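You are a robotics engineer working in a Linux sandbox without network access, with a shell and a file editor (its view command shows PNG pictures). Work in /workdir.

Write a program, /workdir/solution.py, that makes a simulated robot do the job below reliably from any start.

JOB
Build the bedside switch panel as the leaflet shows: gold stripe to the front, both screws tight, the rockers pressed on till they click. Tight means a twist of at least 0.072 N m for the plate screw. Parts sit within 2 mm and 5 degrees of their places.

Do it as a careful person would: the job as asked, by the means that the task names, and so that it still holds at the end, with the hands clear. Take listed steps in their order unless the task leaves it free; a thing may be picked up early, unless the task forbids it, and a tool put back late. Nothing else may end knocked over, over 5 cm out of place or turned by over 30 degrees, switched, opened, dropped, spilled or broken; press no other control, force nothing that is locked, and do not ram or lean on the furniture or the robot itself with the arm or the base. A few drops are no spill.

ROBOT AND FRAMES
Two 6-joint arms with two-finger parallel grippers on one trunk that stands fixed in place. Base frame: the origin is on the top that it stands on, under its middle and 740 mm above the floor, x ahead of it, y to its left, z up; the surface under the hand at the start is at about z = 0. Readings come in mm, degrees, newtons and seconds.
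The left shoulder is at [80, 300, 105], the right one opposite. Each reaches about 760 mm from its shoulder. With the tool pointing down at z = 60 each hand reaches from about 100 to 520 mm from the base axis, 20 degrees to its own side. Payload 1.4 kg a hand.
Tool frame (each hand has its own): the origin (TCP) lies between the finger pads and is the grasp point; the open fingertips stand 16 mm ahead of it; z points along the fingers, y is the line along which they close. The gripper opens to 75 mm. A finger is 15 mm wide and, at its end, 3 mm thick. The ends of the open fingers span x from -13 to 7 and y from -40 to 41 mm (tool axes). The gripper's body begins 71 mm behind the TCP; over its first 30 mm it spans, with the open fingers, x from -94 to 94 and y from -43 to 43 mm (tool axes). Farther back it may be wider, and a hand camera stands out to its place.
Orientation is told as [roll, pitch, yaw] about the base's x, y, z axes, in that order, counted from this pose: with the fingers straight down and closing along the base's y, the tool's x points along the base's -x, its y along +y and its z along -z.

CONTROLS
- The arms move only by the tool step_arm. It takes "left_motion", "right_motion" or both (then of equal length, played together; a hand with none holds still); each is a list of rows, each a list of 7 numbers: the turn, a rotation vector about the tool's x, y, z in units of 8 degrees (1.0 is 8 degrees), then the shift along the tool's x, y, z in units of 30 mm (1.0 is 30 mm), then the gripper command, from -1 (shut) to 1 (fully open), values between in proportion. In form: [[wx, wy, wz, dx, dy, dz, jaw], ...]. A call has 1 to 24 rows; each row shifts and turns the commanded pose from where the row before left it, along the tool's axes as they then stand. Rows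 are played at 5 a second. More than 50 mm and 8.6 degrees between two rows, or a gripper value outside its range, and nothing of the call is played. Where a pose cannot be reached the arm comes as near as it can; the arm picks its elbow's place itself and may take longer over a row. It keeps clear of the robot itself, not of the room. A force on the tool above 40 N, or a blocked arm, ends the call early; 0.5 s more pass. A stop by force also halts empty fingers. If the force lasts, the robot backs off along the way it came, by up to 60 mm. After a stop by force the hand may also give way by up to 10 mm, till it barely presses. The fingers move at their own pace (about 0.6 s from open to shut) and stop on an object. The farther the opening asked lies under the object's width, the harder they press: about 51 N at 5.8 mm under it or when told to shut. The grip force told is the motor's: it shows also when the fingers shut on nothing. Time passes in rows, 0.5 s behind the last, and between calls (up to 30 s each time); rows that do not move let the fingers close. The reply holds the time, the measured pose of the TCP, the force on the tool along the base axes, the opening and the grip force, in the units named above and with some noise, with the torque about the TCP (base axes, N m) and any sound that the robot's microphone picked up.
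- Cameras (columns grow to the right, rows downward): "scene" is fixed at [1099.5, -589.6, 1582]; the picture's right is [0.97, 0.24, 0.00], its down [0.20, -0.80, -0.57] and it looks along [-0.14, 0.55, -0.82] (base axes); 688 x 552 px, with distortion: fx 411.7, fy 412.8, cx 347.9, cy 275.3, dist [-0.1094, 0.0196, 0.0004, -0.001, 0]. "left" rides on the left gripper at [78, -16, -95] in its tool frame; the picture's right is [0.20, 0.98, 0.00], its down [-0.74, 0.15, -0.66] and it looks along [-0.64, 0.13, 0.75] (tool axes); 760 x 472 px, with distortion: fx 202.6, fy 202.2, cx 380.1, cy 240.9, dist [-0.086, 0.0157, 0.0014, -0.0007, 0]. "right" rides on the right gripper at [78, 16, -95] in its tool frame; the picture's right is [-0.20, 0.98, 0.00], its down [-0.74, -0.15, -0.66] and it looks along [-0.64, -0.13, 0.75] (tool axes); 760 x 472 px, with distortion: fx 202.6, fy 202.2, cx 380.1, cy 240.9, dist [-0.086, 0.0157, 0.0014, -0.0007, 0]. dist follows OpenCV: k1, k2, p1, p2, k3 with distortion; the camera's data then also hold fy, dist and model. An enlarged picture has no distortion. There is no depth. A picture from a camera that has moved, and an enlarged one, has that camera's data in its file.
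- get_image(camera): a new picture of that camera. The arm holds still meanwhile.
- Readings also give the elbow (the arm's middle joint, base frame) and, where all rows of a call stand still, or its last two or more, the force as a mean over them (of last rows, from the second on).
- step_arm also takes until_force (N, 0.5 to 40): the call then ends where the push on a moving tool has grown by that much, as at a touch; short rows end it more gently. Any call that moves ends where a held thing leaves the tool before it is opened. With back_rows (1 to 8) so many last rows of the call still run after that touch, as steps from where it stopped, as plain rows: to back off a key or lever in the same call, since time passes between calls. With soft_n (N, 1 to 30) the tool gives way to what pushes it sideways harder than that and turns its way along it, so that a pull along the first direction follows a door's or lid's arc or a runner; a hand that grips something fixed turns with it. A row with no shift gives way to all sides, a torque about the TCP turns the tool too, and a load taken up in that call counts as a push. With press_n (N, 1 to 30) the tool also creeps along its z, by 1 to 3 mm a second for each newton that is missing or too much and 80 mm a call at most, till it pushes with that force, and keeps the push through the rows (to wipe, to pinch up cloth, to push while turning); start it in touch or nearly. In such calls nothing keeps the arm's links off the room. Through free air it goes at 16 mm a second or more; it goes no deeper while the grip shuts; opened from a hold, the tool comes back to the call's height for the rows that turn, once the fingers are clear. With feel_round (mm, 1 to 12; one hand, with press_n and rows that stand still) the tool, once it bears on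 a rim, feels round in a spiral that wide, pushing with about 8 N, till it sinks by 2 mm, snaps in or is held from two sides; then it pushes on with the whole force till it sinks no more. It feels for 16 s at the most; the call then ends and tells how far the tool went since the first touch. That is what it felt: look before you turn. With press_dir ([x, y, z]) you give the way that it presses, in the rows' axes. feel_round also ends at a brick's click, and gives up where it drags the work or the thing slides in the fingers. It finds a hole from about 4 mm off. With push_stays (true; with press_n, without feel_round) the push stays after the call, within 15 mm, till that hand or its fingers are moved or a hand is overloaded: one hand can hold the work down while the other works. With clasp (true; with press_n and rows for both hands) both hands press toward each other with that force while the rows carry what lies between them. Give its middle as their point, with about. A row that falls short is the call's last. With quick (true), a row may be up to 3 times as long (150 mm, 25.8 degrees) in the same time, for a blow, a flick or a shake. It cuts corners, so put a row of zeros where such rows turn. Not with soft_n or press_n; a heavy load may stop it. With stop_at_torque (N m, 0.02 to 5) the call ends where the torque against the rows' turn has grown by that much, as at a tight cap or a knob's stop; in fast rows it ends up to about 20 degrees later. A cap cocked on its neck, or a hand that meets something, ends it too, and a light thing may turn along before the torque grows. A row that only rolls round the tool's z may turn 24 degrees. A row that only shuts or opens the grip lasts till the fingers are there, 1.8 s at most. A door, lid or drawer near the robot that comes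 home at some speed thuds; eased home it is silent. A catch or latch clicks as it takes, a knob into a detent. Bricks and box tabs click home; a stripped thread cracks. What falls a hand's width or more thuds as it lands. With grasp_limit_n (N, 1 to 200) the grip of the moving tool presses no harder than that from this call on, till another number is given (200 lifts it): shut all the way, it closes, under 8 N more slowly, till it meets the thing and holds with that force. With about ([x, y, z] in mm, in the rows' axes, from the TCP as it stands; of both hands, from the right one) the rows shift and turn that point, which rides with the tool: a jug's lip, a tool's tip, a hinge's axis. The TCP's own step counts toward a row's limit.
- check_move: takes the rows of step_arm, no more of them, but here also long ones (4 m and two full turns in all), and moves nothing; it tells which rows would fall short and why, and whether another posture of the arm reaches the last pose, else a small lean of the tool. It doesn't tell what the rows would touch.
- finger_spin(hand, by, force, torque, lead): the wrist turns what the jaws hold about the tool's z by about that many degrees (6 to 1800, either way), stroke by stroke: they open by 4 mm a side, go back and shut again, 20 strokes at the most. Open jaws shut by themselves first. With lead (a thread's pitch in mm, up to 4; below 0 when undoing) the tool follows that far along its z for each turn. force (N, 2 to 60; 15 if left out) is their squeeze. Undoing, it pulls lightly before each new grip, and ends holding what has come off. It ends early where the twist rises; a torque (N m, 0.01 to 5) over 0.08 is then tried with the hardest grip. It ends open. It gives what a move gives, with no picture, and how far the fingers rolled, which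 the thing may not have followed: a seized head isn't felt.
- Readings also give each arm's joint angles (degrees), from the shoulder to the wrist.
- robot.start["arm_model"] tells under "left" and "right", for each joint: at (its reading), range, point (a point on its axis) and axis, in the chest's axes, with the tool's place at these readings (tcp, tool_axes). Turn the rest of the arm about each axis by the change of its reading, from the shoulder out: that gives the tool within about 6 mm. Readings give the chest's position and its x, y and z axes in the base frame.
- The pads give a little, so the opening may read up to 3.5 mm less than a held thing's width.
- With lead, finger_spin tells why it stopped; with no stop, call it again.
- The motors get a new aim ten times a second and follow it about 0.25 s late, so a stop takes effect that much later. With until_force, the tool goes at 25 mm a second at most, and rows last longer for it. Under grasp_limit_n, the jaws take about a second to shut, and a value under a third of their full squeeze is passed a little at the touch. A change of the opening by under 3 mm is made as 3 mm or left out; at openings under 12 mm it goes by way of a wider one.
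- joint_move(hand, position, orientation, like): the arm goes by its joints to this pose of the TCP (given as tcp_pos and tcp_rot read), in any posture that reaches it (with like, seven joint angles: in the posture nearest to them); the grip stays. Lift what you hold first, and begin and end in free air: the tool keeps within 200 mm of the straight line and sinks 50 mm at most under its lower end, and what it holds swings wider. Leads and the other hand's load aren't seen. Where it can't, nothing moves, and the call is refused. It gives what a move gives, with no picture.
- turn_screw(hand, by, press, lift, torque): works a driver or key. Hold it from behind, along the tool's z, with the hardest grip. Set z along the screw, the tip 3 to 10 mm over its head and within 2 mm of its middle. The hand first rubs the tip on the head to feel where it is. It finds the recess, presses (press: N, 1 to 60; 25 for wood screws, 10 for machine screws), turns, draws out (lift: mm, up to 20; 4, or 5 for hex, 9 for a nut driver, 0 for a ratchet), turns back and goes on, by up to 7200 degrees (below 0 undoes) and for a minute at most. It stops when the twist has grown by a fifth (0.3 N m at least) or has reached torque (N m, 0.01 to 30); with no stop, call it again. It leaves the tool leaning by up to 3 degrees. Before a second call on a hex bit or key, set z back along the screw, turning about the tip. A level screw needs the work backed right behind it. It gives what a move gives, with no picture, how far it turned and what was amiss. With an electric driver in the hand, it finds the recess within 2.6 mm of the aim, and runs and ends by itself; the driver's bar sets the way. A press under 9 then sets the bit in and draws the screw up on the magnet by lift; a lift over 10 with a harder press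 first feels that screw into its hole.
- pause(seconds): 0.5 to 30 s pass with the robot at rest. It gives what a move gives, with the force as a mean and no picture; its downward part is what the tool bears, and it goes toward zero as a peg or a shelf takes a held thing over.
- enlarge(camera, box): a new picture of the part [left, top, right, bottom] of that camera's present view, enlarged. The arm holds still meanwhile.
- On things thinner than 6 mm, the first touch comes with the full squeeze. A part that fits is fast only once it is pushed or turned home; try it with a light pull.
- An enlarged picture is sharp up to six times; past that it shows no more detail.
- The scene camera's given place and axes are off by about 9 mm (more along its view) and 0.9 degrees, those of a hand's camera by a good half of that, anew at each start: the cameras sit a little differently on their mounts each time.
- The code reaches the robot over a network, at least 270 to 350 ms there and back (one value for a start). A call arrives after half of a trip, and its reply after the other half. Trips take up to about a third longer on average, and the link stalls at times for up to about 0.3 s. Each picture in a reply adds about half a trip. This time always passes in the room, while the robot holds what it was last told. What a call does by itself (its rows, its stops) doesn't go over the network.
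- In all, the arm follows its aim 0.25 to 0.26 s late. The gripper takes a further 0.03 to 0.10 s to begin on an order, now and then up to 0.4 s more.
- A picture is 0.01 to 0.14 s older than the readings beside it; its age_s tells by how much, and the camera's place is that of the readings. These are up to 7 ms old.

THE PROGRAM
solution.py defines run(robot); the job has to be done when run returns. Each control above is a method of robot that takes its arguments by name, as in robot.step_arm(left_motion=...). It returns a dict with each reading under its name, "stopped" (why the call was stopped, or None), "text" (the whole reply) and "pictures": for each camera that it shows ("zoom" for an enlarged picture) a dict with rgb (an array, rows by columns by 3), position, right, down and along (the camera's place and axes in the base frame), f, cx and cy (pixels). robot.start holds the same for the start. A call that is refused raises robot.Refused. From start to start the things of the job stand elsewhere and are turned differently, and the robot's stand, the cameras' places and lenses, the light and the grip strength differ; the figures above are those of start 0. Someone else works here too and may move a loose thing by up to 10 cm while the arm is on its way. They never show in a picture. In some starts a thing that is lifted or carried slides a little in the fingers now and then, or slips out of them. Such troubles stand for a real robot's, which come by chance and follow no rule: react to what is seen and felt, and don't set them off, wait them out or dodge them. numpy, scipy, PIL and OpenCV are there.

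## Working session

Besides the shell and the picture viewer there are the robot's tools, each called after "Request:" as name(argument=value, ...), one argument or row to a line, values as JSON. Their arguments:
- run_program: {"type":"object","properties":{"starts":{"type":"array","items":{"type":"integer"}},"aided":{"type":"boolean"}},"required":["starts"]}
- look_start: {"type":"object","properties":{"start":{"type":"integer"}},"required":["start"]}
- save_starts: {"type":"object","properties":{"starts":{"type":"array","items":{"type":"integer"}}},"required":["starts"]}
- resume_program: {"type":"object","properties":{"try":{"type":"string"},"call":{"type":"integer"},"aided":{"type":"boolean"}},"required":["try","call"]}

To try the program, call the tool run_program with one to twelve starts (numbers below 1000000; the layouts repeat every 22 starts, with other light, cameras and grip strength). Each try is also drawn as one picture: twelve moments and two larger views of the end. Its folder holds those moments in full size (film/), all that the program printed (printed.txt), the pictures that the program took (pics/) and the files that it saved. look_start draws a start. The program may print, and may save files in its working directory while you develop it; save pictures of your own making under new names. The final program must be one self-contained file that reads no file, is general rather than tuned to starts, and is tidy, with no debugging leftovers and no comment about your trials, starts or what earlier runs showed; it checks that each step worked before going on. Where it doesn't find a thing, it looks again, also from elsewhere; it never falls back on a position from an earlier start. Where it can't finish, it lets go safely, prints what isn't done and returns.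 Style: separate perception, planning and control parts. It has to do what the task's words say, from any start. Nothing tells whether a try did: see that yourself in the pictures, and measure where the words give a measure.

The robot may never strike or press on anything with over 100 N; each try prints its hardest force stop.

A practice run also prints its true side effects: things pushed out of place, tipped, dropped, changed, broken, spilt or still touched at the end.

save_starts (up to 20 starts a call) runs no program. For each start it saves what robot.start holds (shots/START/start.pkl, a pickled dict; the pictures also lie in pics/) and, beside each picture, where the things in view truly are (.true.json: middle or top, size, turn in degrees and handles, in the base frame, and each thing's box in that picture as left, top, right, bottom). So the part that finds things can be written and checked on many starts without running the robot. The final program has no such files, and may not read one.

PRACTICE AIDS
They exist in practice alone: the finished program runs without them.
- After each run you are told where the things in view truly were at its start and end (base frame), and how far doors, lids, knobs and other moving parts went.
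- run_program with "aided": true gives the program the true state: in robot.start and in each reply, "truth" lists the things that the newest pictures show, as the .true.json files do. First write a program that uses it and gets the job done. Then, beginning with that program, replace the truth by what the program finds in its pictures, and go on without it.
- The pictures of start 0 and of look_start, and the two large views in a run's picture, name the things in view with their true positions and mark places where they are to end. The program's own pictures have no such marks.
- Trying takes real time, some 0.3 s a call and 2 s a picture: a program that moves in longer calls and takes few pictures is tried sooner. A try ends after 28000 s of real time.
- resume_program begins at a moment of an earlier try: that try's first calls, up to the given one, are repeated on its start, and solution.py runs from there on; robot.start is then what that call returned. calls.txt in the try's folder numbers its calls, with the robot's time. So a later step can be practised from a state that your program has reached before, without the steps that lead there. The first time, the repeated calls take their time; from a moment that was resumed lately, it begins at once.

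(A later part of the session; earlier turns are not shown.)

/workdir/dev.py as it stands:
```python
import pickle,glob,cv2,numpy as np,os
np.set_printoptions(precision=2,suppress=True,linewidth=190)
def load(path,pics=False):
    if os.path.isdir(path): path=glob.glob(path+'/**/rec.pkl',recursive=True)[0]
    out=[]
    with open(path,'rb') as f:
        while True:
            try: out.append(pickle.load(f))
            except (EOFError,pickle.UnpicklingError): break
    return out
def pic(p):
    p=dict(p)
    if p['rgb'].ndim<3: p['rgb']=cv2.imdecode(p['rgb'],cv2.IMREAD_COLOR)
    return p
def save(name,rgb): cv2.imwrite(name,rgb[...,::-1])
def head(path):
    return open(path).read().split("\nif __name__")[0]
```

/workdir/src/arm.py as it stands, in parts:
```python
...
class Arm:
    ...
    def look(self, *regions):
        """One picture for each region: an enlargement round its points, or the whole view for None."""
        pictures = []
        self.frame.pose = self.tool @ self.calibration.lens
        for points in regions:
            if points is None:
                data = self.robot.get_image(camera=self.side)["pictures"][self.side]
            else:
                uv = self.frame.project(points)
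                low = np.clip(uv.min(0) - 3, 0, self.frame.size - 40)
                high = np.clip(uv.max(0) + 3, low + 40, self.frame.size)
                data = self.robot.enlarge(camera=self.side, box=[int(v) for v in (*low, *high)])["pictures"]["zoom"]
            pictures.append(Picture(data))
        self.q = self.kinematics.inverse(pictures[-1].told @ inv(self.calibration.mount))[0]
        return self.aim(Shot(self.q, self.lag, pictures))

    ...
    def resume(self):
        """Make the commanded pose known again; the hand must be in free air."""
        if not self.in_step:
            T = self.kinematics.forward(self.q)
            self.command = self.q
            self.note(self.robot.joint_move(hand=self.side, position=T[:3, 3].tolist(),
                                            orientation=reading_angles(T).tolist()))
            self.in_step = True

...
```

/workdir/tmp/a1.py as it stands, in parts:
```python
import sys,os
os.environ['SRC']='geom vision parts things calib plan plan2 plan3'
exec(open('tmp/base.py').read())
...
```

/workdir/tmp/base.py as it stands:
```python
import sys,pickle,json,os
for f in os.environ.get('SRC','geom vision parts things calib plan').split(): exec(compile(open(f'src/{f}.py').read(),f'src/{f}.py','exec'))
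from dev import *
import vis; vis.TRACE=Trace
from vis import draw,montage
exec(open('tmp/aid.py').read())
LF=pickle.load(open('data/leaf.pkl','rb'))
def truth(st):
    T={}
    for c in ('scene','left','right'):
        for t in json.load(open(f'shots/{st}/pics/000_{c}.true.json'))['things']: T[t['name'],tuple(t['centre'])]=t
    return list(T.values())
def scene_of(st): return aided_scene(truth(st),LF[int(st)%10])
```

Request:
run_program(
  starts=[0,1,2,3,4,5,7,9],
  aided=true,
)

```text
start 0: the program ran to its end; ended at 1566 s after 806 calls; force stops 0; side effects: none; picture: runs/028_start0/film.png
truly, at the start (base frame, mm): wall box middle [473.0, -3.0, 24.0], turned -49.0 degrees; grid frame middle [519.0, -310.0, 17.0], turned 91.0 degrees; switch module middle [563.0, 211.0, 19.0], turned 90.0 degrees; switch module middle [563.0, 263.0, 19.0], turned 90.0 degrees; cover plate middle [407.0, -312.0, 18.0], turned 91.0 degrees; switch module middle [478.0, 486.0, 15.0], turned -157.0 degrees; switch module middle [563.0, 367.0, 19.0], turned 90.0 degrees; switch module middle [563.0, 419.0, 19.0], turned 90.0 degrees; terminal block middle [584.0, -309.0, 14.0], turned 91.0 degrees; telephone jack module middle [400.0, 207.0, 17.0], turned 90.0 degrees; socket module middle [400.0, 270.0, 17.0], turned 90.0 degrees; switch rocker middle [487.0, 211.0, 10.0], turned 90.0 degrees; switch rocker middle [487.0, 419.0, 10.0], turned 90.0 degrees; switch rocker middle [487.0, 263.0, 10.0], turned 90.0 degrees; switch rocker middle [487.0, 315.0, 10.0], turned 90.0 degrees; switch rocker middle [487.0, 367.0, 10.0], turned 90.0 degrees
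truly, at the end (base frame, mm): wall box middle [484.0, 103.0, 24.0], turned -4.0 degrees; switch module middle [397.0, 110.0, 44.0], turned -4.0 degrees; switch module middle [422.0, 108.0, 44.0], turned -4.0 degrees; cover plate middle [485.0, 103.0, 51.0], turned -4.0 degrees; switch module middle [497.0, 102.0, 44.0], turned -4.0 degrees; switch module middle [446.0, 106.0, 44.0], turned -4.0 degrees; switch module middle [472.0, 104.0, 44.0], turned -4.0 degrees; telephone jack module middle [522.0, 101.0, 42.0], turned -4.0 degrees; socket module middle [559.0, 98.0, 42.0], turned -4.0 degrees; switch rocker middle [397.0, 110.0, 61.0], turned -5.0 degrees; switch rocker middle [497.0, 102.0, 61.0], turned -4.0 degrees; switch rocker middle [422.0, 108.0, 61.0], turned 176.0 degrees; switch rocker middle [446.0, 106.0, 61.0], turned -4.0 degrees; switch rocker middle [472.0, 104.0, 61.0], turned -3.0 degrees; plate screw middle [584.0, 103.0, 58.0], turned -172.0 degrees; cross screwdriver middle [377.0, 421.0, 72.0], turned 90.0 degrees
leaflet [298.  25.  93.] 0.71
537 screw 1 ! the screw does not find its hole
545 screw 1 ! the screw is not where it was
553 screw 1 ! the screw is not where it was
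561 screw 1 ! the screw is not where it was
616 screw 0 ! the screw is not where it was
624 screw 0 ! the screw is not where it was
632 screw 0 ! the screw is not where it was
640 screw 0 ! the screw is not where it was
 give 4
te129 gr149 sw198 sw224 sw264 sw306 sw332 te367 so413 co457 sw673 sw702 sw729 sw776 sw805  None

start 1: the program crashed; ended at 2539 s after 1148 calls; force stops 0; side effects: none; picture: runs/028_start1/film.png
truly, at the start (base frame, mm): wall box middle [504.0, 17.0, 24.0], turned 52.0 degrees; grid frame middle [515.0, -316.0, 17.0], turned 90.0 degrees; switch module middle [563.0, 211.0, 19.0], turned 90.0 degrees; switch module middle [563.0, 263.0, 19.0], turned 90.0 degrees; cover plate middle [403.0, -316.0, 18.0], turned 90.0 degrees; switch module middle [563.0, 315.0, 19.0], turned 90.0 degrees; switch module middle [581.0, 418.0, 19.0], turned -30.0 degrees; switch module middle [469.0, 481.0, 15.0], turned -89.0 degrees; terminal block middle [580.0, -316.0, 14.0], turned 90.0 degrees; telephone jack module middle [400.0, 207.0, 17.0], turned 90.0 degrees; socket module middle [400.0, 270.0, 17.0], turned 90.0 degrees; switch rocker middle [487.0, 211.0, 10.0], turned 90.0 degrees; switch rocker middle [487.0, 419.0, 10.0], turned 90.0 degrees; switch rocker middle [487.0, 263.0, 10.0], turned 90.0 degrees; switch rocker middle [471.0, 308.0, 10.0], turned 59.0 degrees; switch rocker middle [487.0, 367.0, 10.0], turned 90.0 degrees
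truly, at the end (base frame, mm): wall box middle [496.0, 99.0, 24.0], turned -2.0 degrees; switch module middle [410.0, 101.0, 44.0], turned -2.0 degrees; switch module middle [435.0, 100.0, 44.0], turned -2.0 degrees; cover plate middle [498.0, 99.0, 51.0], turned -1.0 degrees; switch module middle [460.0, 100.0, 44.0], turned -2.0 degrees; switch module middle [485.0, 99.0, 44.0], turned -2.0 degrees; switch module middle [509.0, 98.0, 44.0], turned -1.0 degrees; telephone jack module middle [534.0, 98.0, 42.0], turned -2.0 degrees; socket module middle [571.0, 97.0, 42.0], turned -2.0 degrees; switch rocker middle [487.0, 211.0, 10.0], turned 90.0 degrees; switch rocker middle [487.0, 419.0, 10.0], turned 90.0 degrees; switch rocker middle [487.0, 263.0, 10.0], turned 90.0 degrees; switch rocker middle [471.0, 308.0, 10.0], turned 59.0 degrees; switch rocker middle [487.0, 367.0, 10.0], turned 90.0 degrees; plate screw middle [376.0, 102.0, 46.0], turned 19.0 degrees; plate screw middle [616.0, 95.0, 46.0], turned 57.0 degrees
leaflet [309. -12.  93.] 0.73
 give 4
 give 12
231 switch module 3 ! the switch module was not gripped 54.7 47
1142 screw 0 ! the screw does not come tight
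Traceback (most recent call last):
  File "solution.py", line 2171, in run
    fit_one(b,arm,kind,kind.seats[i]);log+=f'{kind.name[:2]}{robot.n} ';break
    ~~~~~~~^^^^^^^^^^^^^^^^^^^^^^^^^^
  File "solution.py", line 2149, in fit_one
    sc=b.scene;thing=min(sc.loose(kind),key=lambda t:t.pose[1,3])
                     ~~~^^^^^^^^^^^^^^^^^^^^^^^^^^^^^^^^^^^^^^^^^
ValueError: min() iterable argument is empty

start 2: the program ran to its end; ended at 1759 s after 903 calls; force stops 0; side effects: none; picture: runs/028_start2/film.png
truly, at the start (base frame, mm): wall box middle [475.0, 24.0, 24.0], turned 21.0 degrees; grid frame middle [512.0, -336.0, 17.0], turned 88.0 degrees; switch module middle [562.0, 213.0, 19.0], turned 90.0 degrees; switch module middle [562.0, 265.0, 19.0], turned 90.0 degrees; cover plate middle [400.0, -332.0, 18.0], turned 88.0 degrees; switch module middle [561.0, 318.0, 19.0], turned 91.0 degrees; switch module middle [561.0, 369.0, 19.0], turned 90.0 degrees; switch module middle [561.0, 421.0, 19.0], turned 91.0 degrees; terminal block middle [577.0, -338.0, 14.0], turned 88.0 degrees; telephone jack module middle [399.0, 208.0, 17.0], turned 91.0 degrees; socket module middle [399.0, 271.0, 17.0], turned 91.0 degrees; switch rocker middle [486.0, 213.0, 10.0], turned 91.0 degrees; switch rocker middle [485.0, 420.0, 10.0], turned 90.0 degrees; switch rocker middle [485.0, 264.0, 10.0], turned 90.0 degrees; switch rocker middle [485.0, 317.0, 10.0], turned 90.0 degrees; switch rocker middle [485.0, 368.0, 10.0], turned 90.0 degrees
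truly, at the end (base frame, mm): wall box middle [489.0, 112.0, 24.0], turned 0.0 degrees; grid frame middle [490.0, 112.0, 43.0], turned 0.0 degrees; switch module middle [402.0, 112.0, 44.0], turned 0.0 degrees; switch module middle [427.0, 112.0, 44.0], turned 0.0 degrees; cover plate middle [489.0, 111.0, 51.0], turned 0.0 degrees; switch module middle [452.0, 111.0, 44.0], turned 0.0 degrees; switch module middle [477.0, 111.0, 44.0], turned 0.0 degrees; switch module middle [502.0, 111.0, 44.0], turned 0.0 degrees; telephone jack module middle [527.0, 111.0, 42.0], turned 0.0 degrees; socket module middle [564.0, 111.0, 42.0], turned 0.0 degrees; switch rocker middle [402.0, 112.0, 61.0], turned 180.0 degrees; switch rocker middle [502.0, 111.0, 61.0], turned -1.0 degrees; switch rocker middle [427.0, 112.0, 61.0], turned -180.0 degrees; switch rocker middle [452.0, 111.0, 61.0], turned -1.0 degrees; switch rocker middle [477.0, 111.0, 61.0], turned 0.0 degrees; plate screw middle [600.0, 105.0, 58.0], turned -58.0 degrees
leaflet [299.  13.  87.] 0.7
493 screw 1 ! the screw does not find its hole
501 screw 1 ! the screw is not where it was
509 screw 1 ! the screw is not where it was
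517 screw 1 ! the screw is not where it was
604 screw 0 ! the screw is not where it was
612 screw 0 ! the screw is not where it was
620 screw 0 ! the screw is not where it was
628 screw 0 ! the screw is not where it was
699 switch rocker 0 ! the rocker does not click on
 give 4
te76 gr98 sw154 sw178 sw220 sw258 sw296 te332 so371 co419 sw767 sw803 sw828 sw850 sw902  None

start 3: the program crashed; ended at 2549 s after 1133 calls; force stops 0; side effects: none; picture: runs/028_start3/film.png
truly, at the start (base frame, mm): wall box middle [487.0, -8.0, 24.0], turned 146.0 degrees; grid frame middle [504.0, -301.0, 17.0], turned 92.0 degrees; switch module middle [563.0, 211.0, 19.0], turned 90.0 degrees; switch module middle [585.0, 489.0, 15.0], turned -64.0 degrees; cover plate middle [392.0, -304.0, 18.0], turned 92.0 degrees; switch module middle [563.0, 315.0, 19.0], turned 90.0 degrees; switch module middle [563.0, 367.0, 19.0], turned 90.0 degrees; switch module middle [563.0, 419.0, 19.0], turned 90.0 degrees; terminal block middle [569.0, -299.0, 14.0], turned 92.0 degrees; telephone jack module middle [400.0, 207.0, 17.0], turned 90.0 degrees; socket module middle [400.0, 270.0, 17.0], turned 90.0 degrees; switch rocker middle [467.0, 221.0, 10.0], turned 72.0 degrees; switch rocker middle [487.0, 419.0, 10.0], turned 90.0 degrees; switch rocker middle [487.0, 263.0, 10.0], turned 90.0 degrees; switch rocker middle [473.0, 306.0, 10.0], turned -84.0 degrees; switch rocker middle [487.0, 367.0, 10.0], turned 90.0 degrees
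truly, at the end (base frame, mm): wall box middle [483.0, 101.0, 24.0], turned -5.0 degrees; grid frame middle [482.0, 100.0, 43.0], turned -4.0 degrees; switch module middle [395.0, 107.0, 44.0], turned -4.0 degrees; switch module middle [495.0, 100.0, 44.0], turned -4.0 degrees; cover plate middle [482.0, 101.0, 51.0], turned -4.0 degrees; switch module middle [420.0, 105.0, 44.0], turned -4.0 degrees; switch module middle [445.0, 103.0, 44.0], turned -4.0 degrees; switch module middle [470.0, 101.0, 44.0], turned -4.0 degrees; telephone jack module middle [520.0, 98.0, 42.0], turned -4.0 degrees; socket module middle [557.0, 94.0, 42.0], turned 176.0 degrees; switch rocker middle [467.0, 221.0, 10.0], turned 72.0 degrees; switch rocker middle [488.0, 419.0, 10.0], turned 90.0 degrees; switch rocker middle [487.0, 263.0, 10.0], turned 90.0 degrees; switch rocker middle [473.0, 306.0, 10.0], turned -84.0 degrees; switch rocker middle [488.0, 367.0, 10.0], turned 90.0 degrees; plate screw middle [363.0, 110.0, 46.0], turned -40.0 degrees
leaflet [306.  -1.  90.] 0.77
1127 screw 0 ! the screw does not come tight
Traceback (most recent call last):
  File "solution.py", line 2171, in run
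    fit_one(b,arm,kind,kind.seats[i]);log+=f'{kind.name[:2]}{robot.n} ';break
    ~~~~~~~^^^^^^^^^^^^^^^^^^^^^^^^^^
  File "solution.py", line 2149, in fit_one
    sc=b.scene;thing=min(sc.loose(kind),key=lambda t:t.pose[1,3])
                     ~~~^^^^^^^^^^^^^^^^^^^^^^^^^^^^^^^^^^^^^^^^^
ValueError: min() iterable argument is empty

start 4: the program ran to its end; ended at 2253 s after 1095 calls; force stops 0; side effects: none; picture: runs/028_start4/film.png
truly, at the start (base frame, mm): wall box middle [520.0, -21.0, 24.0], turned 46.0 degrees; grid frame middle [508.0, -320.0, 17.0], turned 94.0 degrees; switch module middle [563.0, 211.0, 19.0], turned 90.0 degrees; switch module middle [563.0, 263.0, 19.0], turned 90.0 degrees; cover plate middle [397.0, -327.0, 18.0], turned 94.0 degrees; switch module middle [563.0, 315.0, 19.0], turned 90.0 degrees; switch module middle [563.0, 367.0, 19.0], turned 90.0 degrees; switch module middle [564.0, 485.0, 15.0], turned -142.0 degrees; terminal block middle [573.0, -316.0, 14.0], turned 94.0 degrees; telephone jack module middle [400.0, 207.0, 17.0], turned 90.0 degrees; socket module middle [400.0, 270.0, 17.0], turned 90.0 degrees; switch rocker middle [487.0, 211.0, 10.0], turned 90.0 degrees; switch rocker middle [487.0, 419.0, 10.0], turned 90.0 degrees; switch rocker middle [487.0, 263.0, 10.0], turned 90.0 degrees; switch rocker middle [487.0, 315.0, 10.0], turned 90.0 degrees; switch rocker middle [487.0, 367.0, 10.0], turned 90.0 degrees
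truly, at the end (base frame, mm): wall box middle [472.0, 115.0, 24.0], turned -2.0 degrees; grid frame middle [472.0, 114.0, 43.0], turned -2.0 degrees; switch module middle [385.0, 117.0, 44.0], turned -2.0 degrees; switch module middle [410.0, 116.0, 44.0], turned -2.0 degrees; cover plate middle [473.0, 114.0, 51.0], turned -2.0 degrees; switch module middle [435.0, 115.0, 44.0], turned -2.0 degrees; switch module middle [459.0, 115.0, 44.0], turned -2.0 degrees; switch module middle [485.0, 113.0, 44.0], turned 178.0 degrees; telephone jack module middle [510.0, 113.0, 42.0], turned -2.0 degrees; socket module middle [547.0, 111.0, 42.0], turned -2.0 degrees; switch rocker middle [385.0, 117.0, 61.0], turned 178.0 degrees; switch rocker middle [485.0, 113.0, 61.0], turned -3.0 degrees; switch rocker middle [410.0, 116.0, 61.0], turned -2.0 degrees; switch rocker middle [435.0, 115.0, 61.0], turned -2.0 degrees; switch rocker middle [459.0, 115.0, 61.0], turned -2.0 degrees; plate screw middle [592.0, 111.0, 46.0], turned -106.0 degrees
leaflet [298.  17.  89.] 0.63
618 screw 0 ! the screw is not where it was
627 screw 0 ! the screw is not where it was
636 screw 0 ! the screw is not where it was
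645 screw 0 ! the screw is not where it was
726 switch rocker 1 ! the rocker does not click on
734 switch rocker 1 ! the switch rocker is not where it was
 moved switch rocker [491. 260.  89.] -> [567.0, 234.0, 10.0] 87.0 0
885 switch rocker 3 ! the rocker does not click on
989 switch rocker 4 ! the rocker does not click on
1055 switch rocker 4 ! the rocker does not click on
te69 gr98 sw148 sw174 sw212 sw252 sw274 te307 so340 co383 sc558 sw674 sw781 sw825 sw924 sw1094  None

start 5: the program crashed; ended at 2410 s after 1088 calls; force stops 1, the hardest at 40 N; side effects: none; picture: runs/028_start5/film.png
truly, at the start (base frame, mm): wall box middle [498.0, 24.0, 24.0], turned -7.0 degrees; grid frame middle [517.0, -328.0, 17.0], turned 90.0 degrees; switch module middle [563.0, 211.0, 19.0], turned 90.0 degrees; switch module middle [480.0, 484.0, 15.0], turned 176.0 degrees; cover plate middle [405.0, -328.0, 18.0], turned 90.0 degrees; switch module middle [538.0, 488.0, 15.0], turned 52.0 degrees; switch module middle [578.0, 306.0, 19.0], turned -137.0 degrees; switch module middle [563.0, 419.0, 19.0], turned 90.0 degrees; terminal block middle [582.0, -328.0, 14.0], turned 90.0 degrees; telephone jack module middle [400.0, 207.0, 17.0], turned 90.0 degrees; socket module middle [400.0, 270.0, 17.0], turned 90.0 degrees; switch rocker middle [487.0, 211.0, 10.0], turned 90.0 degrees; switch rocker middle [487.0, 419.0, 10.0], turned 90.0 degrees; switch rocker middle [487.0, 263.0, 10.0], turned 90.0 degrees; switch rocker middle [487.0, 315.0, 10.0], turned 90.0 degrees; switch rocker middle [487.0, 367.0, 10.0], turned 90.0 degrees
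truly, at the end (base frame, mm): wall box middle [489.0, 100.0, 24.0], turned -4.0 degrees; switch module middle [401.0, 105.0, 44.0], turned -4.0 degrees; switch module middle [476.0, 100.0, 44.0], turned -4.0 degrees; cover plate middle [488.0, 99.0, 51.0], turned -4.0 degrees; switch module middle [500.0, 98.0, 44.0], turned -4.0 degrees; switch module middle [426.0, 103.0, 44.0], turned 176.0 degrees; switch module middle [451.0, 102.0, 44.0], turned -4.0 degrees; telephone jack module middle [525.0, 97.0, 42.0], turned -4.0 degrees; socket module middle [562.0, 94.0, 42.0], turned -4.0 degrees; switch rocker middle [487.0, 211.0, 10.0], turned 90.0 degrees; switch rocker middle [487.0, 419.0, 10.0], turned 90.0 degrees; switch rocker middle [487.0, 263.0, 10.0], turned 90.0 degrees; switch rocker middle [487.0, 315.0, 10.0], turned 90.0 degrees; switch rocker middle [487.0, 367.0, 10.0], turned 90.0 degrees; plate screw middle [369.0, 108.0, 46.0], turned 129.0 degrees; plate screw middle [608.0, 92.0, 46.0], turned 46.0 degrees
leaflet [307.  -4.  89.] 0.73
1082 screw 0 ! the screw does not come tight
Traceback (most recent call last):
  File "solution.py", line 2171, in run
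    fit_one(b,arm,kind,kind.seats[i]);log+=f'{kind.name[:2]}{robot.n} ';break
    ~~~~~~~^^^^^^^^^^^^^^^^^^^^^^^^^^
  File "solution.py", line 2149, in fit_one
    sc=b.scene;thing=min(sc.loose(kind),key=lambda t:t.pose[1,3])
                     ~~~^^^^^^^^^^^^^^^^^^^^^^^^^^^^^^^^^^^^^^^^^
ValueError: min() iterable argument is empty

start 7: the program ran to its end; ended at 2176 s after 1096 calls; force stops 0; side effects: none; picture: runs/028_start7/film.png
truly, at the start (base frame, mm): wall box middle [500.0, -11.0, 24.0], turned 16.0 degrees; grid frame middle [510.0, -354.0, 17.0], turned 87.0 degrees; switch module middle [563.0, 161.0, 19.0], turned 90.0 degrees; switch module middle [563.0, 213.0, 19.0], turned 90.0 degrees; cover plate middle [398.0, -347.0, 18.0], turned 87.0 degrees; switch module middle [563.0, 265.0, 19.0], turned 90.0 degrees; switch module middle [569.0, 379.0, 19.0], turned 86.0 degrees; switch module middle [539.0, 434.0, 15.0], turned 67.0 degrees; terminal block middle [574.0, -358.0, 14.0], turned 87.0 degrees; telephone jack module middle [400.0, 157.0, 17.0], turned 90.0 degrees; socket module middle [400.0, 220.0, 17.0], turned 90.0 degrees; switch rocker middle [487.0, 161.0, 10.0], turned 90.0 degrees; switch rocker middle [487.0, 369.0, 10.0], turned 90.0 degrees; switch rocker middle [487.0, 213.0, 10.0], turned 90.0 degrees; switch rocker middle [487.0, 265.0, 10.0], turned 90.0 degrees; switch rocker middle [477.0, 316.0, 10.0], turned 48.0 degrees
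truly, at the end (base frame, mm): wall box middle [505.0, 42.0, 24.0], turned -2.0 degrees; grid frame middle [506.0, 41.0, 43.0], turned -2.0 degrees; switch module middle [418.0, 44.0, 44.0], turned -2.0 degrees; switch module middle [443.0, 44.0, 44.0], turned -2.0 degrees; cover plate middle [505.0, 42.0, 51.0], turned -2.0 degrees; switch module middle [468.0, 43.0, 44.0], turned -1.0 degrees; switch module middle [494.0, 41.0, 44.0], turned -2.0 degrees; switch module middle [519.0, 41.0, 44.0], turned -2.0 degrees; telephone jack module middle [544.0, 41.0, 42.0], turned -2.0 degrees; socket module middle [581.0, 39.0, 42.0], turned -2.0 degrees; switch rocker middle [443.0, 44.0, 61.0], turned -2.0 degrees; switch rocker middle [468.0, 43.0, 61.0], turned -2.0 degrees; switch rocker middle [494.0, 41.0, 61.0], turned -2.0 degrees; switch rocker middle [519.0, 41.0, 61.0], turned -1.0 degrees; cross screwdriver middle [386.0, 384.0, 72.0], turned 91.0 degrees; module tray middle [479.0, 272.0, 22.0], turned 87.0 degrees
leaflet [304. -39.  90.] 0.68
 give 8
 give 8
217 switch module 2 ! the switch module is not where it was
 moved switch module [563. 265.  90.] -> [561.0, 201.0, 19.0] 87.0 0
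 moved switch module [569. 379.  86.] -> [577.0, 382.0, 19.0] 84.0 0
 moved telephone jack module [400. 157.  90.] -> [400.0, 167.0, 17.0] 88.0 0
 moved socket module [400. 220.  90.] -> [402.0, 230.0, 17.0] 88.0 0
 moved switch rocker [487. 161.  90.] -> [487.0, 168.0, 10.0] 88.0 0
 moved switch rocker [487. 369.  90.] -> [495.0, 375.0, 10.0] 88.0 0
 moved switch rocker [487. 213.  90.] -> [489.0, 220.0, 10.0] 88.0 0
 moved switch rocker [487. 265.  90.] -> [491.0, 272.0, 10.0] 88.0 0
 moved switch rocker [477. 316.  48.] -> [483.0, 323.0, 10.0] 45.0 0
273 switch module 3 ! the switch module was not gripped 8.6 24.4
319 switch module 4 ! the switch module was not gripped 54.8 47
468 screw 1 ! the screw is not where it was
476 screw 1 ! the screw is not where it was
484 screw 1 ! the screw is not where it was
492 screw 1 ! the screw is not where it was
557 screw 0 ! the screw is not where it was
565 screw 0 ! the screw is not where it was
573 screw 0 ! the screw is not where it was
581 screw 0 ! the screw is not where it was
646 switch rocker 0 ! the rocker does not click on
724 switch rocker 0 ! the rocker does not click on
 moved switch rocker [489. 220.  88.] -> [487.0, 228.0, 10.0] 85.0 0
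798 switch rocker 0 ! the rocker does not click on
861 switch rocker 0 ! the rocker does not click on
992 switch rocker 2 ! the rocker does not click on
 box moved
te100 gr122 sw174 sw215 sw262 sw307 sw353 te377 so416 co463 sw928 sw1035 sw1062 sw1094  None

start 9: the program crashed; ended at 2369 s after 1014 calls; force stops 0; side effects: none; picture: runs/028_start9/film.png
truly, at the start (base frame, mm): wall box middle [472.0, 78.0, 24.0], turned -168.0 degrees; grid frame middle [521.0, -296.0, 17.0], turned 94.0 degrees; switch module middle [563.0, 211.0, 19.0], turned 90.0 degrees; switch module middle [583.0, 269.0, 19.0], turned -103.0 degrees; cover plate middle [409.0, -305.0, 18.0], turned 94.0 degrees; switch module middle [563.0, 315.0, 19.0], turned 90.0 degrees; switch module middle [563.0, 367.0, 19.0], turned 90.0 degrees; switch module middle [533.0, 487.0, 15.0], turned -66.0 degrees; terminal block middle [586.0, -291.0, 14.0], turned 94.0 degrees; telephone jack module middle [400.0, 207.0, 17.0], turned 90.0 degrees; socket module middle [400.0, 270.0, 17.0], turned 90.0 degrees; switch rocker middle [487.0, 211.0, 10.0], turned 90.0 degrees; switch rocker middle [487.0, 419.0, 10.0], turned 90.0 degrees; switch rocker middle [487.0, 263.0, 10.0], turned 90.0 degrees; switch rocker middle [487.0, 315.0, 10.0], turned 90.0 degrees; switch rocker middle [487.0, 367.0, 10.0], turned 90.0 degrees
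truly, at the end (base frame, mm): wall box middle [498.0, 94.0, 24.0], turned 4.0 degrees; switch module middle [411.0, 87.0, 44.0], turned 4.0 degrees; switch module middle [436.0, 89.0, 44.0], turned 4.0 degrees; cover plate middle [500.0, 93.0, 51.0], turned 4.0 degrees; switch module middle [461.0, 91.0, 44.0], turned 3.0 degrees; switch module middle [486.0, 92.0, 44.0], turned 3.0 degrees; switch module middle [511.0, 94.0, 44.0], turned -176.0 degrees; telephone jack module middle [536.0, 96.0, 42.0], turned 4.0 degrees; socket module middle [573.0, 98.0, 42.0], turned 4.0 degrees; switch rocker middle [487.0, 211.0, 10.0], turned 90.0 degrees; switch rocker middle [487.0, 419.0, 10.0], turned 90.0 degrees; switch rocker middle [487.0, 263.0, 10.0], turned 90.0 degrees; switch rocker middle [487.0, 315.0, 10.0], turned 90.0 degrees; switch rocker middle [487.0, 367.0, 10.0], turned 90.0 degrees; plate screw middle [378.0, 86.0, 46.0], turned -19.0 degrees; plate screw middle [618.0, 102.0, 46.0], turned 59.0 degrees
leaflet [302. -14.  88.] 0.67
1008 screw 0 ! the screw does not come tight
Traceback (most recent call last):
  File "solution.py", line 2171, in run
    fit_one(b,arm,kind,kind.seats[i]);log+=f'{kind.name[:2]}{robot.n} ';break
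    ~~~~~~~^^^^^^^^^^^^^^^^^^^^^^^^^^
  File "solution.py", line 2149, in fit_one
    sc=b.scene;thing=min(sc.loose(kind),key=lambda t:t.pose[1,3])
                     ~~~^^^^^^^^^^^^^^^^^^^^^^^^^^^^^^^^^^^^^^^^^
ValueError: min() iterable argument is empty
```

```bash
cd /workdir
sed -i "s/os.environ\['SRC'\]='geom vision parts things calib plan plan2 plan3'/os.environ['SRC']='geom vision parts things calib plan plan2 plan3'/" tmp/a1.py
cat > tmp/z9.py <<'EOF'
import sys,os
from dev import *
L=load(sys.argv[1]);lo=int(sys.argv[2]);hi=int(sys.argv[3])
s=''
for n,name,kw,r,w in L:
    if not lo<=n<=hi: continue
    if name=='note:stroke': s+=f"\n{n} t{kw['turned']:.0f} z{kw['tip'][2]:.1f} xy{np.hypot(*kw['tip'][:2]):.1f} lag{kw['lag']:.1f} tq{kw['torque']:.0f} g{kw['grip']:.0f} w{kw['width']:.1f}"
    if name=='note:check' and kw['kind']=='screw': s+=f" | h{kw['fit'][2,3]-kw['guess'][2,3]:.1f} s{kw['support']:.2f}"
    if name=='note:spin': s+=f"\nspin {kw}"
    if 'text' in r and n and name=='step_arm':
        t=[l for l in r['text'].split('\n') if not l.startswith(('left','right','chest','time','truth','stops so far')) and l.strip()]
        if t: s+='\n  '+' / '.join(t)[:150]
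print(s)
EOF
./py tmp/z9.py runs/028_start1 400 1200 | cut -c1-170
```

```text
  the left upper arm leant on something, up to 6 N
  the left upper arm leant on something, up to 7 N
  the left upper arm leant on something, up to 6 N
  the left upper arm leant on something, up to 8 N
  the left upper arm leant on something, up to 5 N
spin {'lean': 0, 'first': np.int64(70), 'sweep': 170}
552 t170 z-0.1 xy0.5 lag-0.2 tq5 g59 w7.8 | h3.6 s0.50
563 t170 z0.2 xy3.5 lag-0.2 tq3 g41 w7.8
573 t170 z0.1 xy2.4 lag-0.5 tq6 g40 w7.8
579 t170 z-0.2 xy2.7 lag-0.5 tq3 g40 w7.8 | h0.4 s0.60
586 t170 z-0.5 xy4.2 lag-0.7 tq8 g40 w7.8
594 t170 z-0.6 xy3.6 lag-0.7 tq7 g39 w7.8
602 t170 z-0.4 xy3.3 lag-0.6 tq8 g41 w7.8 | h-0.4 s0.58
609 t170 z-0.3 xy4.9 lag-0.3 tq1 g40 w7.8
619 t170 z-0.4 xy3.7 lag-0.5 tq1 g40 w7.8
629 t170 z-0.3 xy5.0 lag-0.4 tq9 g41 w7.8 | h-1.8 s0.58
636 t170 z-0.6 xy5.6 lag-0.4 tq5 g40 w7.8
648 t170 z-0.6 xy4.8 lag-0.1 tq8 g40 w7.8
662 t169 z-0.6 xy4.9 lag-1.0 tq14 g40 w7.8 | h-2.3 s0.37
  stopped in row 4 (left hand): the torque grew by the amount asked; the commanded pose is now the measured one
674 t2 z0.3 xy2.1 lag0.0 tq-12 g41 w7.8 | h-3.0 s0.49
  stopped in row 5 (left hand): the torque grew by the amount asked; the commanded pose is now the measured one
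684 t3 z0.9 xy2.3 lag0.0 tq-13 g41 w7.8 | h-2.9 s0.41
  stopped in row 10 (left hand): the torque grew by the amount asked; the commanded pose is now the measured one
696 t45 z0.7 xy1.5 lag0.0 tq-9 g40 w7.7 | h-2.4 s0.48
  the right upper arm leant on something, up to 6 N
spin {'lean': 0, 'first': np.int64(70), 'sweep': 170}
860 t170 z1.4 xy2.8 lag-0.8 tq5 g58 w7.7 | h2.1 s0.34
875 t170 z0.7 xy2.7 lag-1.0 tq7 g38 w7.8
883 t169 z0.9 xy1.4 lag-1.0 tq2 g38 w7.8
893 t169 z1.0 xy1.0 lag-0.9 tq1 g37 w7.8 | h1.5 s0.54
906 t169 z1.2 xy1.2 lag-1.1 tq10 g34 w7.8
916 t170 z1.0 xy1.8 lag-0.9 tq6 g34 w7.8
926 t170 z1.6 xy3.2 lag-0.6 tq8 g39 w7.8 | h0.8 s0.32
937 t169 z1.4 xy1.0 lag-0.9 tq7 g37 w7.8
949 t169 z1.2 xy4.0 lag-1.3 tq2 g28 w7.8
961 t169 z1.3 xy1.5 lag-1.0 tq6 g27 w8.0 | h0.0 s0.42
976 t169 z1.4 xy1.1 lag-1.1 tq6 g26 w8.0
986 t169 z1.6 xy0.5 lag-1.0 tq9 g29 w7.8
996 t169 z1.3 xy0.1 lag-1.1 tq5 g41 w7.8 | h-0.4 s0.60
1005 t169 z0.8 xy1.4 lag-1.1 tq7 g30 w7.8
1019 t169 z0.9 xy3.8 lag-1.0 tq9 g44 w7.7
  stopped in row 4 (left hand): the torque grew by the amount asked; the commanded pose is now the measured one
1028 t7 z1.3 xy1.4 lag0.0 tq-11 g40 w7.8 | h-1.4 s0.16
  stopped in row 4 (left hand): the torque grew by the amount asked; the commanded pose is now the measured one
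1040 t3 z1.7 xy1.4 lag0.0 tq-10 g40 w7.8 | h-2.1 s0.31
  stopped in row 4 (left hand): the torque grew by the amount asked; the commanded pose is now the measured one
1050 t3 z1.1 xy2.1 lag0.0 tq-14 g45 w7.7 | h-0.4 s0.25
1067 t169 z0.4 xy2.7 lag-1.7 tq15 g36 w7.8 | h-0.4 s0.27
1078 t169 z-0.3 xy2.0 lag-1.7 tq10 g38 w7.8
1088 t169 z-0.2 xy2.9 lag-1.8 tq11 g34 w7.8
1094 t169 z-0.3 xy1.5 lag-1.6 tq12 g38 w7.8 | h-0.5 s0.36
1107 t169 z0.1 xy1.1 lag-1.5 tq13 g40 w7.8
1119 t170 z0.3 xy9.7 lag-1.1 tq7 g34 w6.6
1131 t168 z0.1 xy2.0 lag-1.6 tq16 g39 w7.8 | h-1.5 s0.50
```

```bash
cd /workdir && cat > tmp/z10.py <<'EOF'
import sys,os
from dev import *
for st in sys.argv[2:]:
    L=load(f'runs/{sys.argv[1]}_start{st}');s=f'{st}: wall {L[0][4]%100000:.0f}..{L[-1][4]%100000:.0f} pics {sum(1 for x in L if x[1] in("enlarge","get_image"))} '
    for i,(n,name,kw,r,w) in enumerate(L):
        if 'text' in r and n and name not in('enlarge','get_image'):
            t=[l for l in r['text'].split('\n') if not l.startswith(('left','right','chest','time','truth','stops so far')) and l.strip() and 'torque grew' not in l and 'snap' not in l]
            if t and name!='joint_move':
                nx=next((x[1][5:] for x in L[i:] if x[1].startswith('note:') and x[1]!='note:land'),'')
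                s+=f"\n  {n} [{nx}] "+' / '.join(t)[:120].replace('leant on something, up to','leant').replace('the ','')
    print(s)
EOF
./py tmp/z10.py 028 0 1 2 3 4 5 7 9
```

```text
0: wall 32120..34754 pics 149 
  154 [drag] right upper arm leant 9 N
  155 [drag] right upper arm leant 6 N
  156 [drag] right upper arm leant 6 N
  157 [drag] right upper arm leant 6 N
  158 [box] right upper arm leant 6 N
  447 [held] right upper arm leant 8 N
  449 [held] right upper arm leant 7 N
  452 [insert] right upper arm leant 4 N
  454 [insert] right upper arm leant 5 N
  726 [press] stopped in row 4 (left hand): arm was blocked; commanded pose is now measured one
1: wall 32104..38894 pics 131 
  62 [held] right upper arm leant 5 N
  63 [held] right upper arm leant 5 N
  64 [held] right upper arm leant 5 N
  69 [insert] right upper arm leant 6 N
  82 [held] right upper arm leant 9 N
  84 [held] right upper arm leant 8 N
  85 [held] right upper arm leant 7 N
  86 [held] right upper arm leant 5 N
  87 [held] right upper arm leant 7 N
  89 [insert] right upper arm leant 5 N
  90 [insert] right upper arm leant 10 N
  91 [insert] right upper arm leant 8 N
  92 [check] right upper arm leant 8 N
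  93 [check] right upper arm leant 8 N
  106 [drag] left upper arm leant 10 N
  107 [drag] left upper arm leant 12 N
  108 [drag] left upper arm leant 9 N
  109 [drag] left upper arm leant 9 N
  488 [drag] left upper arm leant 6 N
  498 [drag] left upper arm leant 7 N
  499 [drag] left upper arm leant 6 N
  500 [drag] left upper arm leant 8 N
  501 [drag] left upper arm leant 5 N
  814 [box] right upper arm leant 6 N
2: wall 32105..35673 pics 161 
  876 [press] stopped in row 4 (left hand): arm was blocked; commanded pose is now measured one
  882 [insert] left upper arm leant 13 N
  883 [held] left upper arm leant 6 N
  884 [held] left upper arm leant 6 N
  885 [held] left upper arm leant 6 N
  886 [held] left upper arm leant 8 N
  887 [held] left upper arm leant 10 N
  888 [held] left upper arm leant 6 N
  889 [held] left upper arm leant 9 N
  891 [press] left upper arm leant 7 N
  892 [press] left upper arm leant 6 N
  893 [press] left upper arm leant 6 N
  894 [press] left upper arm leant 6 N
  895 [press] left upper arm leant 6 N
  896 [press] left upper arm leant 6 N
  897 [press] left upper arm leant 6 N
  898 [press] left upper arm leant 5 N
  899 [insert] left upper arm leant 4 N
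  900 [check] left upper arm leant 4 N
  901 [check] left upper arm leant 4 N
3: wall 32122..38259 pics 115 
  488 [stroke] stopped in row 12 (left hand): held thing left tool; commanded pose is now measured one
4: wall 32122..36964 pics 175 
  857 [press] stopped in row 4 (left hand): arm was blocked; commanded pose is now measured one
  871 [press] stopped in row 4 (left hand): arm was blocked; commanded pose is now measured one
  962 [press] stopped in row 4 (left hand): arm was blocked; commanded pose is now measured one
  982 [press] stopped in row 4 (left hand): arm was blocked; commanded pose is now measured one
  1033 [press] stopped in row 4 (left hand): arm was blocked; commanded pose is now measured one
  1048 [press] stopped in row 4 (left hand): arm was blocked; commanded pose is now measured one
5: wall 32105..37670 pics 125 
  384 [push] stopped in row 5 (left hand): force on tool passed its limit at 40 N (readings are from after stop); the
7: wall 32105..36269 pics 184 
  764 [press] stopped in row 4 (left hand): arm was blocked (hand on something outside); commanded pose is now measured on
  980 [press] stopped in row 4 (left hand): arm was blocked; commanded pose is now measured one
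  1091 [press] stopped in row 4 (left hand): arm was blocked; commanded pose is now measured one
9: wall 32120..37688 pics 122 
  954 [stroke] stopped in row 12 (left hand): held thing left tool; commanded pose is now measured one
```

```bash
cd /workdir && for s in 3 4 5 9; do ./py tmp/z9.py runs/028_start$s 380 1200 | grep -v leant | sed 's/  stopped in row.*torque grew.*/STOP/; s/ z[-0-9.]* xy[0-9.]*//; s/ w7.[789]//; s/np.int64//' | tr '\n' ';' | sed 's/;[0-9]* t/; t/g' | cut -c1-2300; echo; echo; done
```

```text
;spin {'lean': 5, 'first': (30), 'sweep': 170}; t170 lag-0.8 tq4 g60 | h2.0 s0.39; t170 lag-1.0 tq6 g31; t171 lag-1.1 tq10 g35;  stopped in row 12 (left hand): the held thing left the tool; the commanded pose is now the measured one; t169 lag0.0 tq-5 g46 w0.0 | h1.7 s0.33; t170 lag-1.1 tq1 g38; t170 lag-1.0 tq7 g35; t170 lag-1.1 tq6 g39 | h1.1 s0.36; t170 lag-1.2 tq6 g24 w8.0; t170 lag-1.2 tq7 g24;STOP; t-0 lag0.0 tq0 g37 | h1.2 s0.61; t170 lag-1.1 tq6 g32; t170 lag-1.2 tq7 g22 w8.2; t170 lag-0.9 tq4 g19 w8.2 | h0.7 s0.60; t170 lag-1.4 tq4 g24; t170 lag-1.6 tq9 g23; t170 lag-1.6 tq14 g27 | h0.8 s0.52; t170 lag-1.5 tq10 g21; t170 lag-1.8 tq11 g29; t170 lag-1.4 tq12 g18 | h0.5 s0.56; t171 lag-1.0 tq3 g0 w0.0;STOP; t0 lag0.0 tq2 g32 | h-0.0 s0.44;spin {'lean': 5, 'first': (20), 'sweep': 170}; t170 lag-1.0 tq7 g60 | h5.3 s0.59; t170 lag-0.6 tq6 g39; t170 lag-0.8 tq7 g37; t170 lag-0.8 tq2 g26 w8.2 | h4.0 s0.62; t170 lag-0.9 tq2 g37; t170 lag-0.7 tq2 g38; t170 lag-1.0 tq1 g40 | h3.0 s0.60; t170 lag-1.2 tq2 g31; t170 lag-1.3 tq5 g31; t170 lag-1.4 tq5 g33 | h1.3 s0.57; t170 lag-1.1 tq6 g23 w8.0; t170 lag-1.2 tq3 g37; t170 lag-1.1 tq5 g31 | h0.6 s0.62; t169 lag-2.2 tq11 g35 w7.5; t170 lag-1.5 tq13 g19; t169 lag-2.2 tq17 g39 | h0.4 s0.64; t169 lag-2.0 tq16 g37 w7.5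; t169 lag-1.9 tq17 g36 w7.5; t169 lag-2.2 tq17 g37 w7.5 | h0.4 s0.63; t169 lag-1.9 tq13 g46 w7.4; t169 lag-1.8 tq9 g29; t169 lag-1.8 tq9 g38 w7.5 | h0.5 s0.63; t169 lag-2.0 tq7 g21; t169 lag-2.2 tq13 g38 w7.4; t168 lag-3.1 tq10 g28 w7.5 | h0.4 s0.66;


;spin {'lean': 20, 'first': (10), 'sweep': 90}; t90 lag-1.1 tq4 g60 w7.6 | h4.4 s0.56; t90 lag-0.8 tq5 g40; t90 lag-1.0 tq8 g41; t90 lag-1.1 tq4 g39 | h3.7 s0.55; t90 lag-1.1 tq4 g40; t90 lag-1.3 tq4 g40; t90 lag-1.1 tq5 g40 | h2.6 s0.33; t90 lag-1.1 tq8 g40; t90 lag-1.2 tq9 g41; t90 lag-1.2 tq6 g41 | h1.8 s0.40; t90 lag-1.2 tq6 g41; t90 lag-1.4 tq6 g40; t90 lag-1.3 tq5 g40 | h1.0 s0.25; t90 lag-1.1 tq6 g40; t90 lag-1.4 tq4 g40; t90 lag-1.0 tq2 g41 | h0.7 s0.24; t90 lag-1.2 tq6 g40; t89 lag-1.4 tq6 g40; t90 lag-1.3 tq5 g40 | h0.8 s0.18; t90 lag-1.2 tq6 g40; t89 lag-1.6 tq6 g39; t89 lag-1.5 tq5 g40 | h0.1 s0.19; t90 lag-1.5 tq2 g39; t89 lag-1.7 tq6 g40; t89 lag-1.9 tq13 g39 | h-2.0 s0.64;STOP; t5 lag0.0 tq-17 g40 | h-1.9 s0.64;STOP; t14 lag0.0 tq-15 g40 | h-1.9 s0.69;STOP; t6 lag0.0 tq-10 g39 w7.5 | h-1.9 s0.55;spin {'lean': 10, 'first': (30), 'sweep': 170};spin {'lean': 10, 'first': (30), 'sweep': 170};spin {'lean': 10, 'first': (30), 'sweep': 170};spin {'lean': 10, 'first': (30), 'sweep': 170};  heard: snap;  heard: snap;  heard: snap;  stopped in row 4 (left hand): the arm was blocked; the commanded pose is now the measured one;  stopped in row 4 (left hand): the arm was blocked; the commanded pose is now the measured one;  heard: snap;  stopped in row 4 (left hand): the arm was blocked; the commanded pose is now the measured one;  stopped in row 4 (left hand): the arm was blocked; the commanded pose is now the measured one;  stopped in row 4 (left hand): the arm was blocked; the commanded pose is now the measured one;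  stopped in row 4 (left hand): the arm was blocked; the commanded pose is now the measured one;  heard: snap;


;  stopped in row 5 (left hand): the force on the tool passed its limit at 40 N (the readings are from after the stop); the commanded pose is now the mea;spin {'lean': 10, 'first': (80), 'sweep': 160}; t160 lag-0.9 tq7 g59 | h4.6 s0.59; t160 lag-0.9 tq7 g40; t159 lag-1.3 tq4 g39; t159 lag-1.2 tq5 g40 | h2.7 s0.58; t159 lag-1.4 tq8 g40; t159 lag-1.5 tq7 g39; t159 lag-1.4 tq5 g40 | h1.8 s0.49; t159 lag-1.3 tq1 g39 w7.5; t159 lag-1.3 tq4 g23 w8.1; t159 lag-1.2 tq7 g39 | h0.8 s0.53; t159 lag-1.6 tq3 g40; t159 lag-1.7 tq6 g41 w7.5; t159 lag-1.5 tq8 g40 w7.5 | h0.0 s0.46;STOP; t143 lag0.0 tq-9 g41 w7.5 | h-0.4 s0.43; t159 lag-1.6 tq16 g43 w7.5; t159 lag-1.7 tq16 g46 w7.5 | h0.2 s0.34; t159 lag-1.5 tq12 g28 w7.5; t159 lag-1.9 tq13 g40 w7.5;STOP; t13 lag0.0 tq-11 g35 w7.5 | h0.5 s0.37; t159 lag-2.0 tq17 g30 w7.5;STOP; t10 lag0.0 tq-9 g42 w7.5 | h-0.9 s0.43;spin {'lean': 5, 'first': (30), 'sweep': 170}; t170 lag-1.6 tq5 g59 | h-0.3 s0.57; t170 lag-1.7 tq6 g43; t170 lag-1.4 tq8 g41; t170 lag-1.4 tq3 g40 | h3.8 s0.54; t170 lag-1.3 tq7 g39; t170 lag-1.3 tq5 g40; t169 lag-1.5 tq8 g42 | h2.6 s0.63; t170 lag-1.3 tq7 g40; t170 lag-1.4 tq4 g41; t169 lag-1.7 tq5 g42 | h1.6 s0.56; t170 lag-1.5 tq2 g42; t170 lag-1.6 tq7 g39; t170 lag-1.4 tq8 g40 | h0.4 s0.57; t169 lag-1.8 tq13 g40 w7.5; t169 lag-1.8 tq6 g36 w7.5; t169 lag-2.3 tq11 g40 w7.5 | h0.8 s0.52;STOP; t11 lag0.0 tq-6 g39 w7.5 | h0.2 s0.37;STOP; t7 lag0.0 tq-11 g41 w7.5 | h-0.0 s0.45;STOP; t8 lag0.0 tq-9 g46 w7.5 | h0.8 s0.42;STOP; t15 lag0.0 tq-15 g48 w7.2 | h0.6 s0.47; t169 lag-1.8 tq16 g47 w7.5; t169 lag-1.9 tq14 g42 | h0.8 s0.52; t169 lag-1.7 tq18 g48 w7.5; t169 lag-1.6 tq15 g47 w7.5; t170 lag-1.4 tq9 g36 | h0.8 s0.53;


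;spin {'lean': 0, 'first': (70), 'sweep': 170}; t170 lag-1.0 tq1 g56 | h3.2 s0.41; t170 lag-1.0 tq6 g38; t170 lag-1.3 tq6 g37; t170 lag-1.3 tq7 g38 | h0.9 s0.39; t169 lag-1.3 tq5 g37; t170 lag-1.2 tq4 g38; t170 lag-1.1 tq4 g34 | h-0.5 s0.52; t170 lag-1.0 tq3 g34; t170 lag-1.3 tq6 g37; t170 lag-1.1 tq3 g36 | h-1.6 s0.49; t170 lag-1.1 tq2 g35; t170 lag-1.2 tq6 g34; t170 lag-1.4 tq9 g33 | h-3.4 s0.32;STOP; t91 lag0.0 tq-11 g32 | h-2.4 s0.39; t169 lag-1.7 tq9 g38; t169 lag-1.8 tq9 g28 | h-2.3 s0.59; t169 lag-1.9 tq9 g37;STOP; t4 lag0.0 tq-13 g38 | h-2.0 s0.45;STOP; t7 lag0.0 tq-16 g38 w7.6 | h-2.0 s0.45;spin {'lean': 10, 'first': (30), 'sweep': 170}; t170 lag-1.4 tq4 g55 w7.6 | h3.9 s0.53; t170 lag-0.9 tq4 g39; t170 lag-1.2 tq2 g37; t170 lag-1.1 tq8 g36 | h2.5 s0.37; t170 lag-1.3 tq5 g35; t170 lag-0.8 tq8 g36; t170 lag-1.4 tq5 g30 | h0.8 s0.49; t170 lag-1.4 tq5 g37; t170 lag-1.2 tq9 g38; t170 lag-1.3 tq5 g38 | h0.3 s0.49; t170 lag-1.2 tq6 g37; t170 lag-1.3 tq6 g36; t170 lag-1.1 tq5 g36 w7.6 | h-1.3 s0.32; t170 lag-1.2 tq13 g32 w7.5;STOP; t11 lag0.0 tq-12 g38 w7.5 | h-1.2 s0.24; t169 lag-1.4 tq7 g29 w7.6 | h-1.2 s0.53;STOP; t71 lag0.0 tq-5 g34 w7.5 | h-1.1 s0.34; t169 lag-1.7 tq11 g23 w7.6; t169 lag-1.4 tq14 g23 w7.6 | h-0.7 s0.38;  stopped in row 12 (left hand): the held thing left the tool; the commanded pose is now the measured one; t168 lag0.0 tq-1 g0 w0.0 | h-1.5 s0.36; t169 lag-2.0 tq15 g40 w7.3; t169 lag-1.7 tq15 g39 w7.3 | h-1.4 s0.54; t169 lag-1.4 tq17 g34 w7.6; t169 lag-1.4 tq17 g42 w7.5; t169 lag-1.1 tq13 g31 w7.5 | h-1.3 s0.36;
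```

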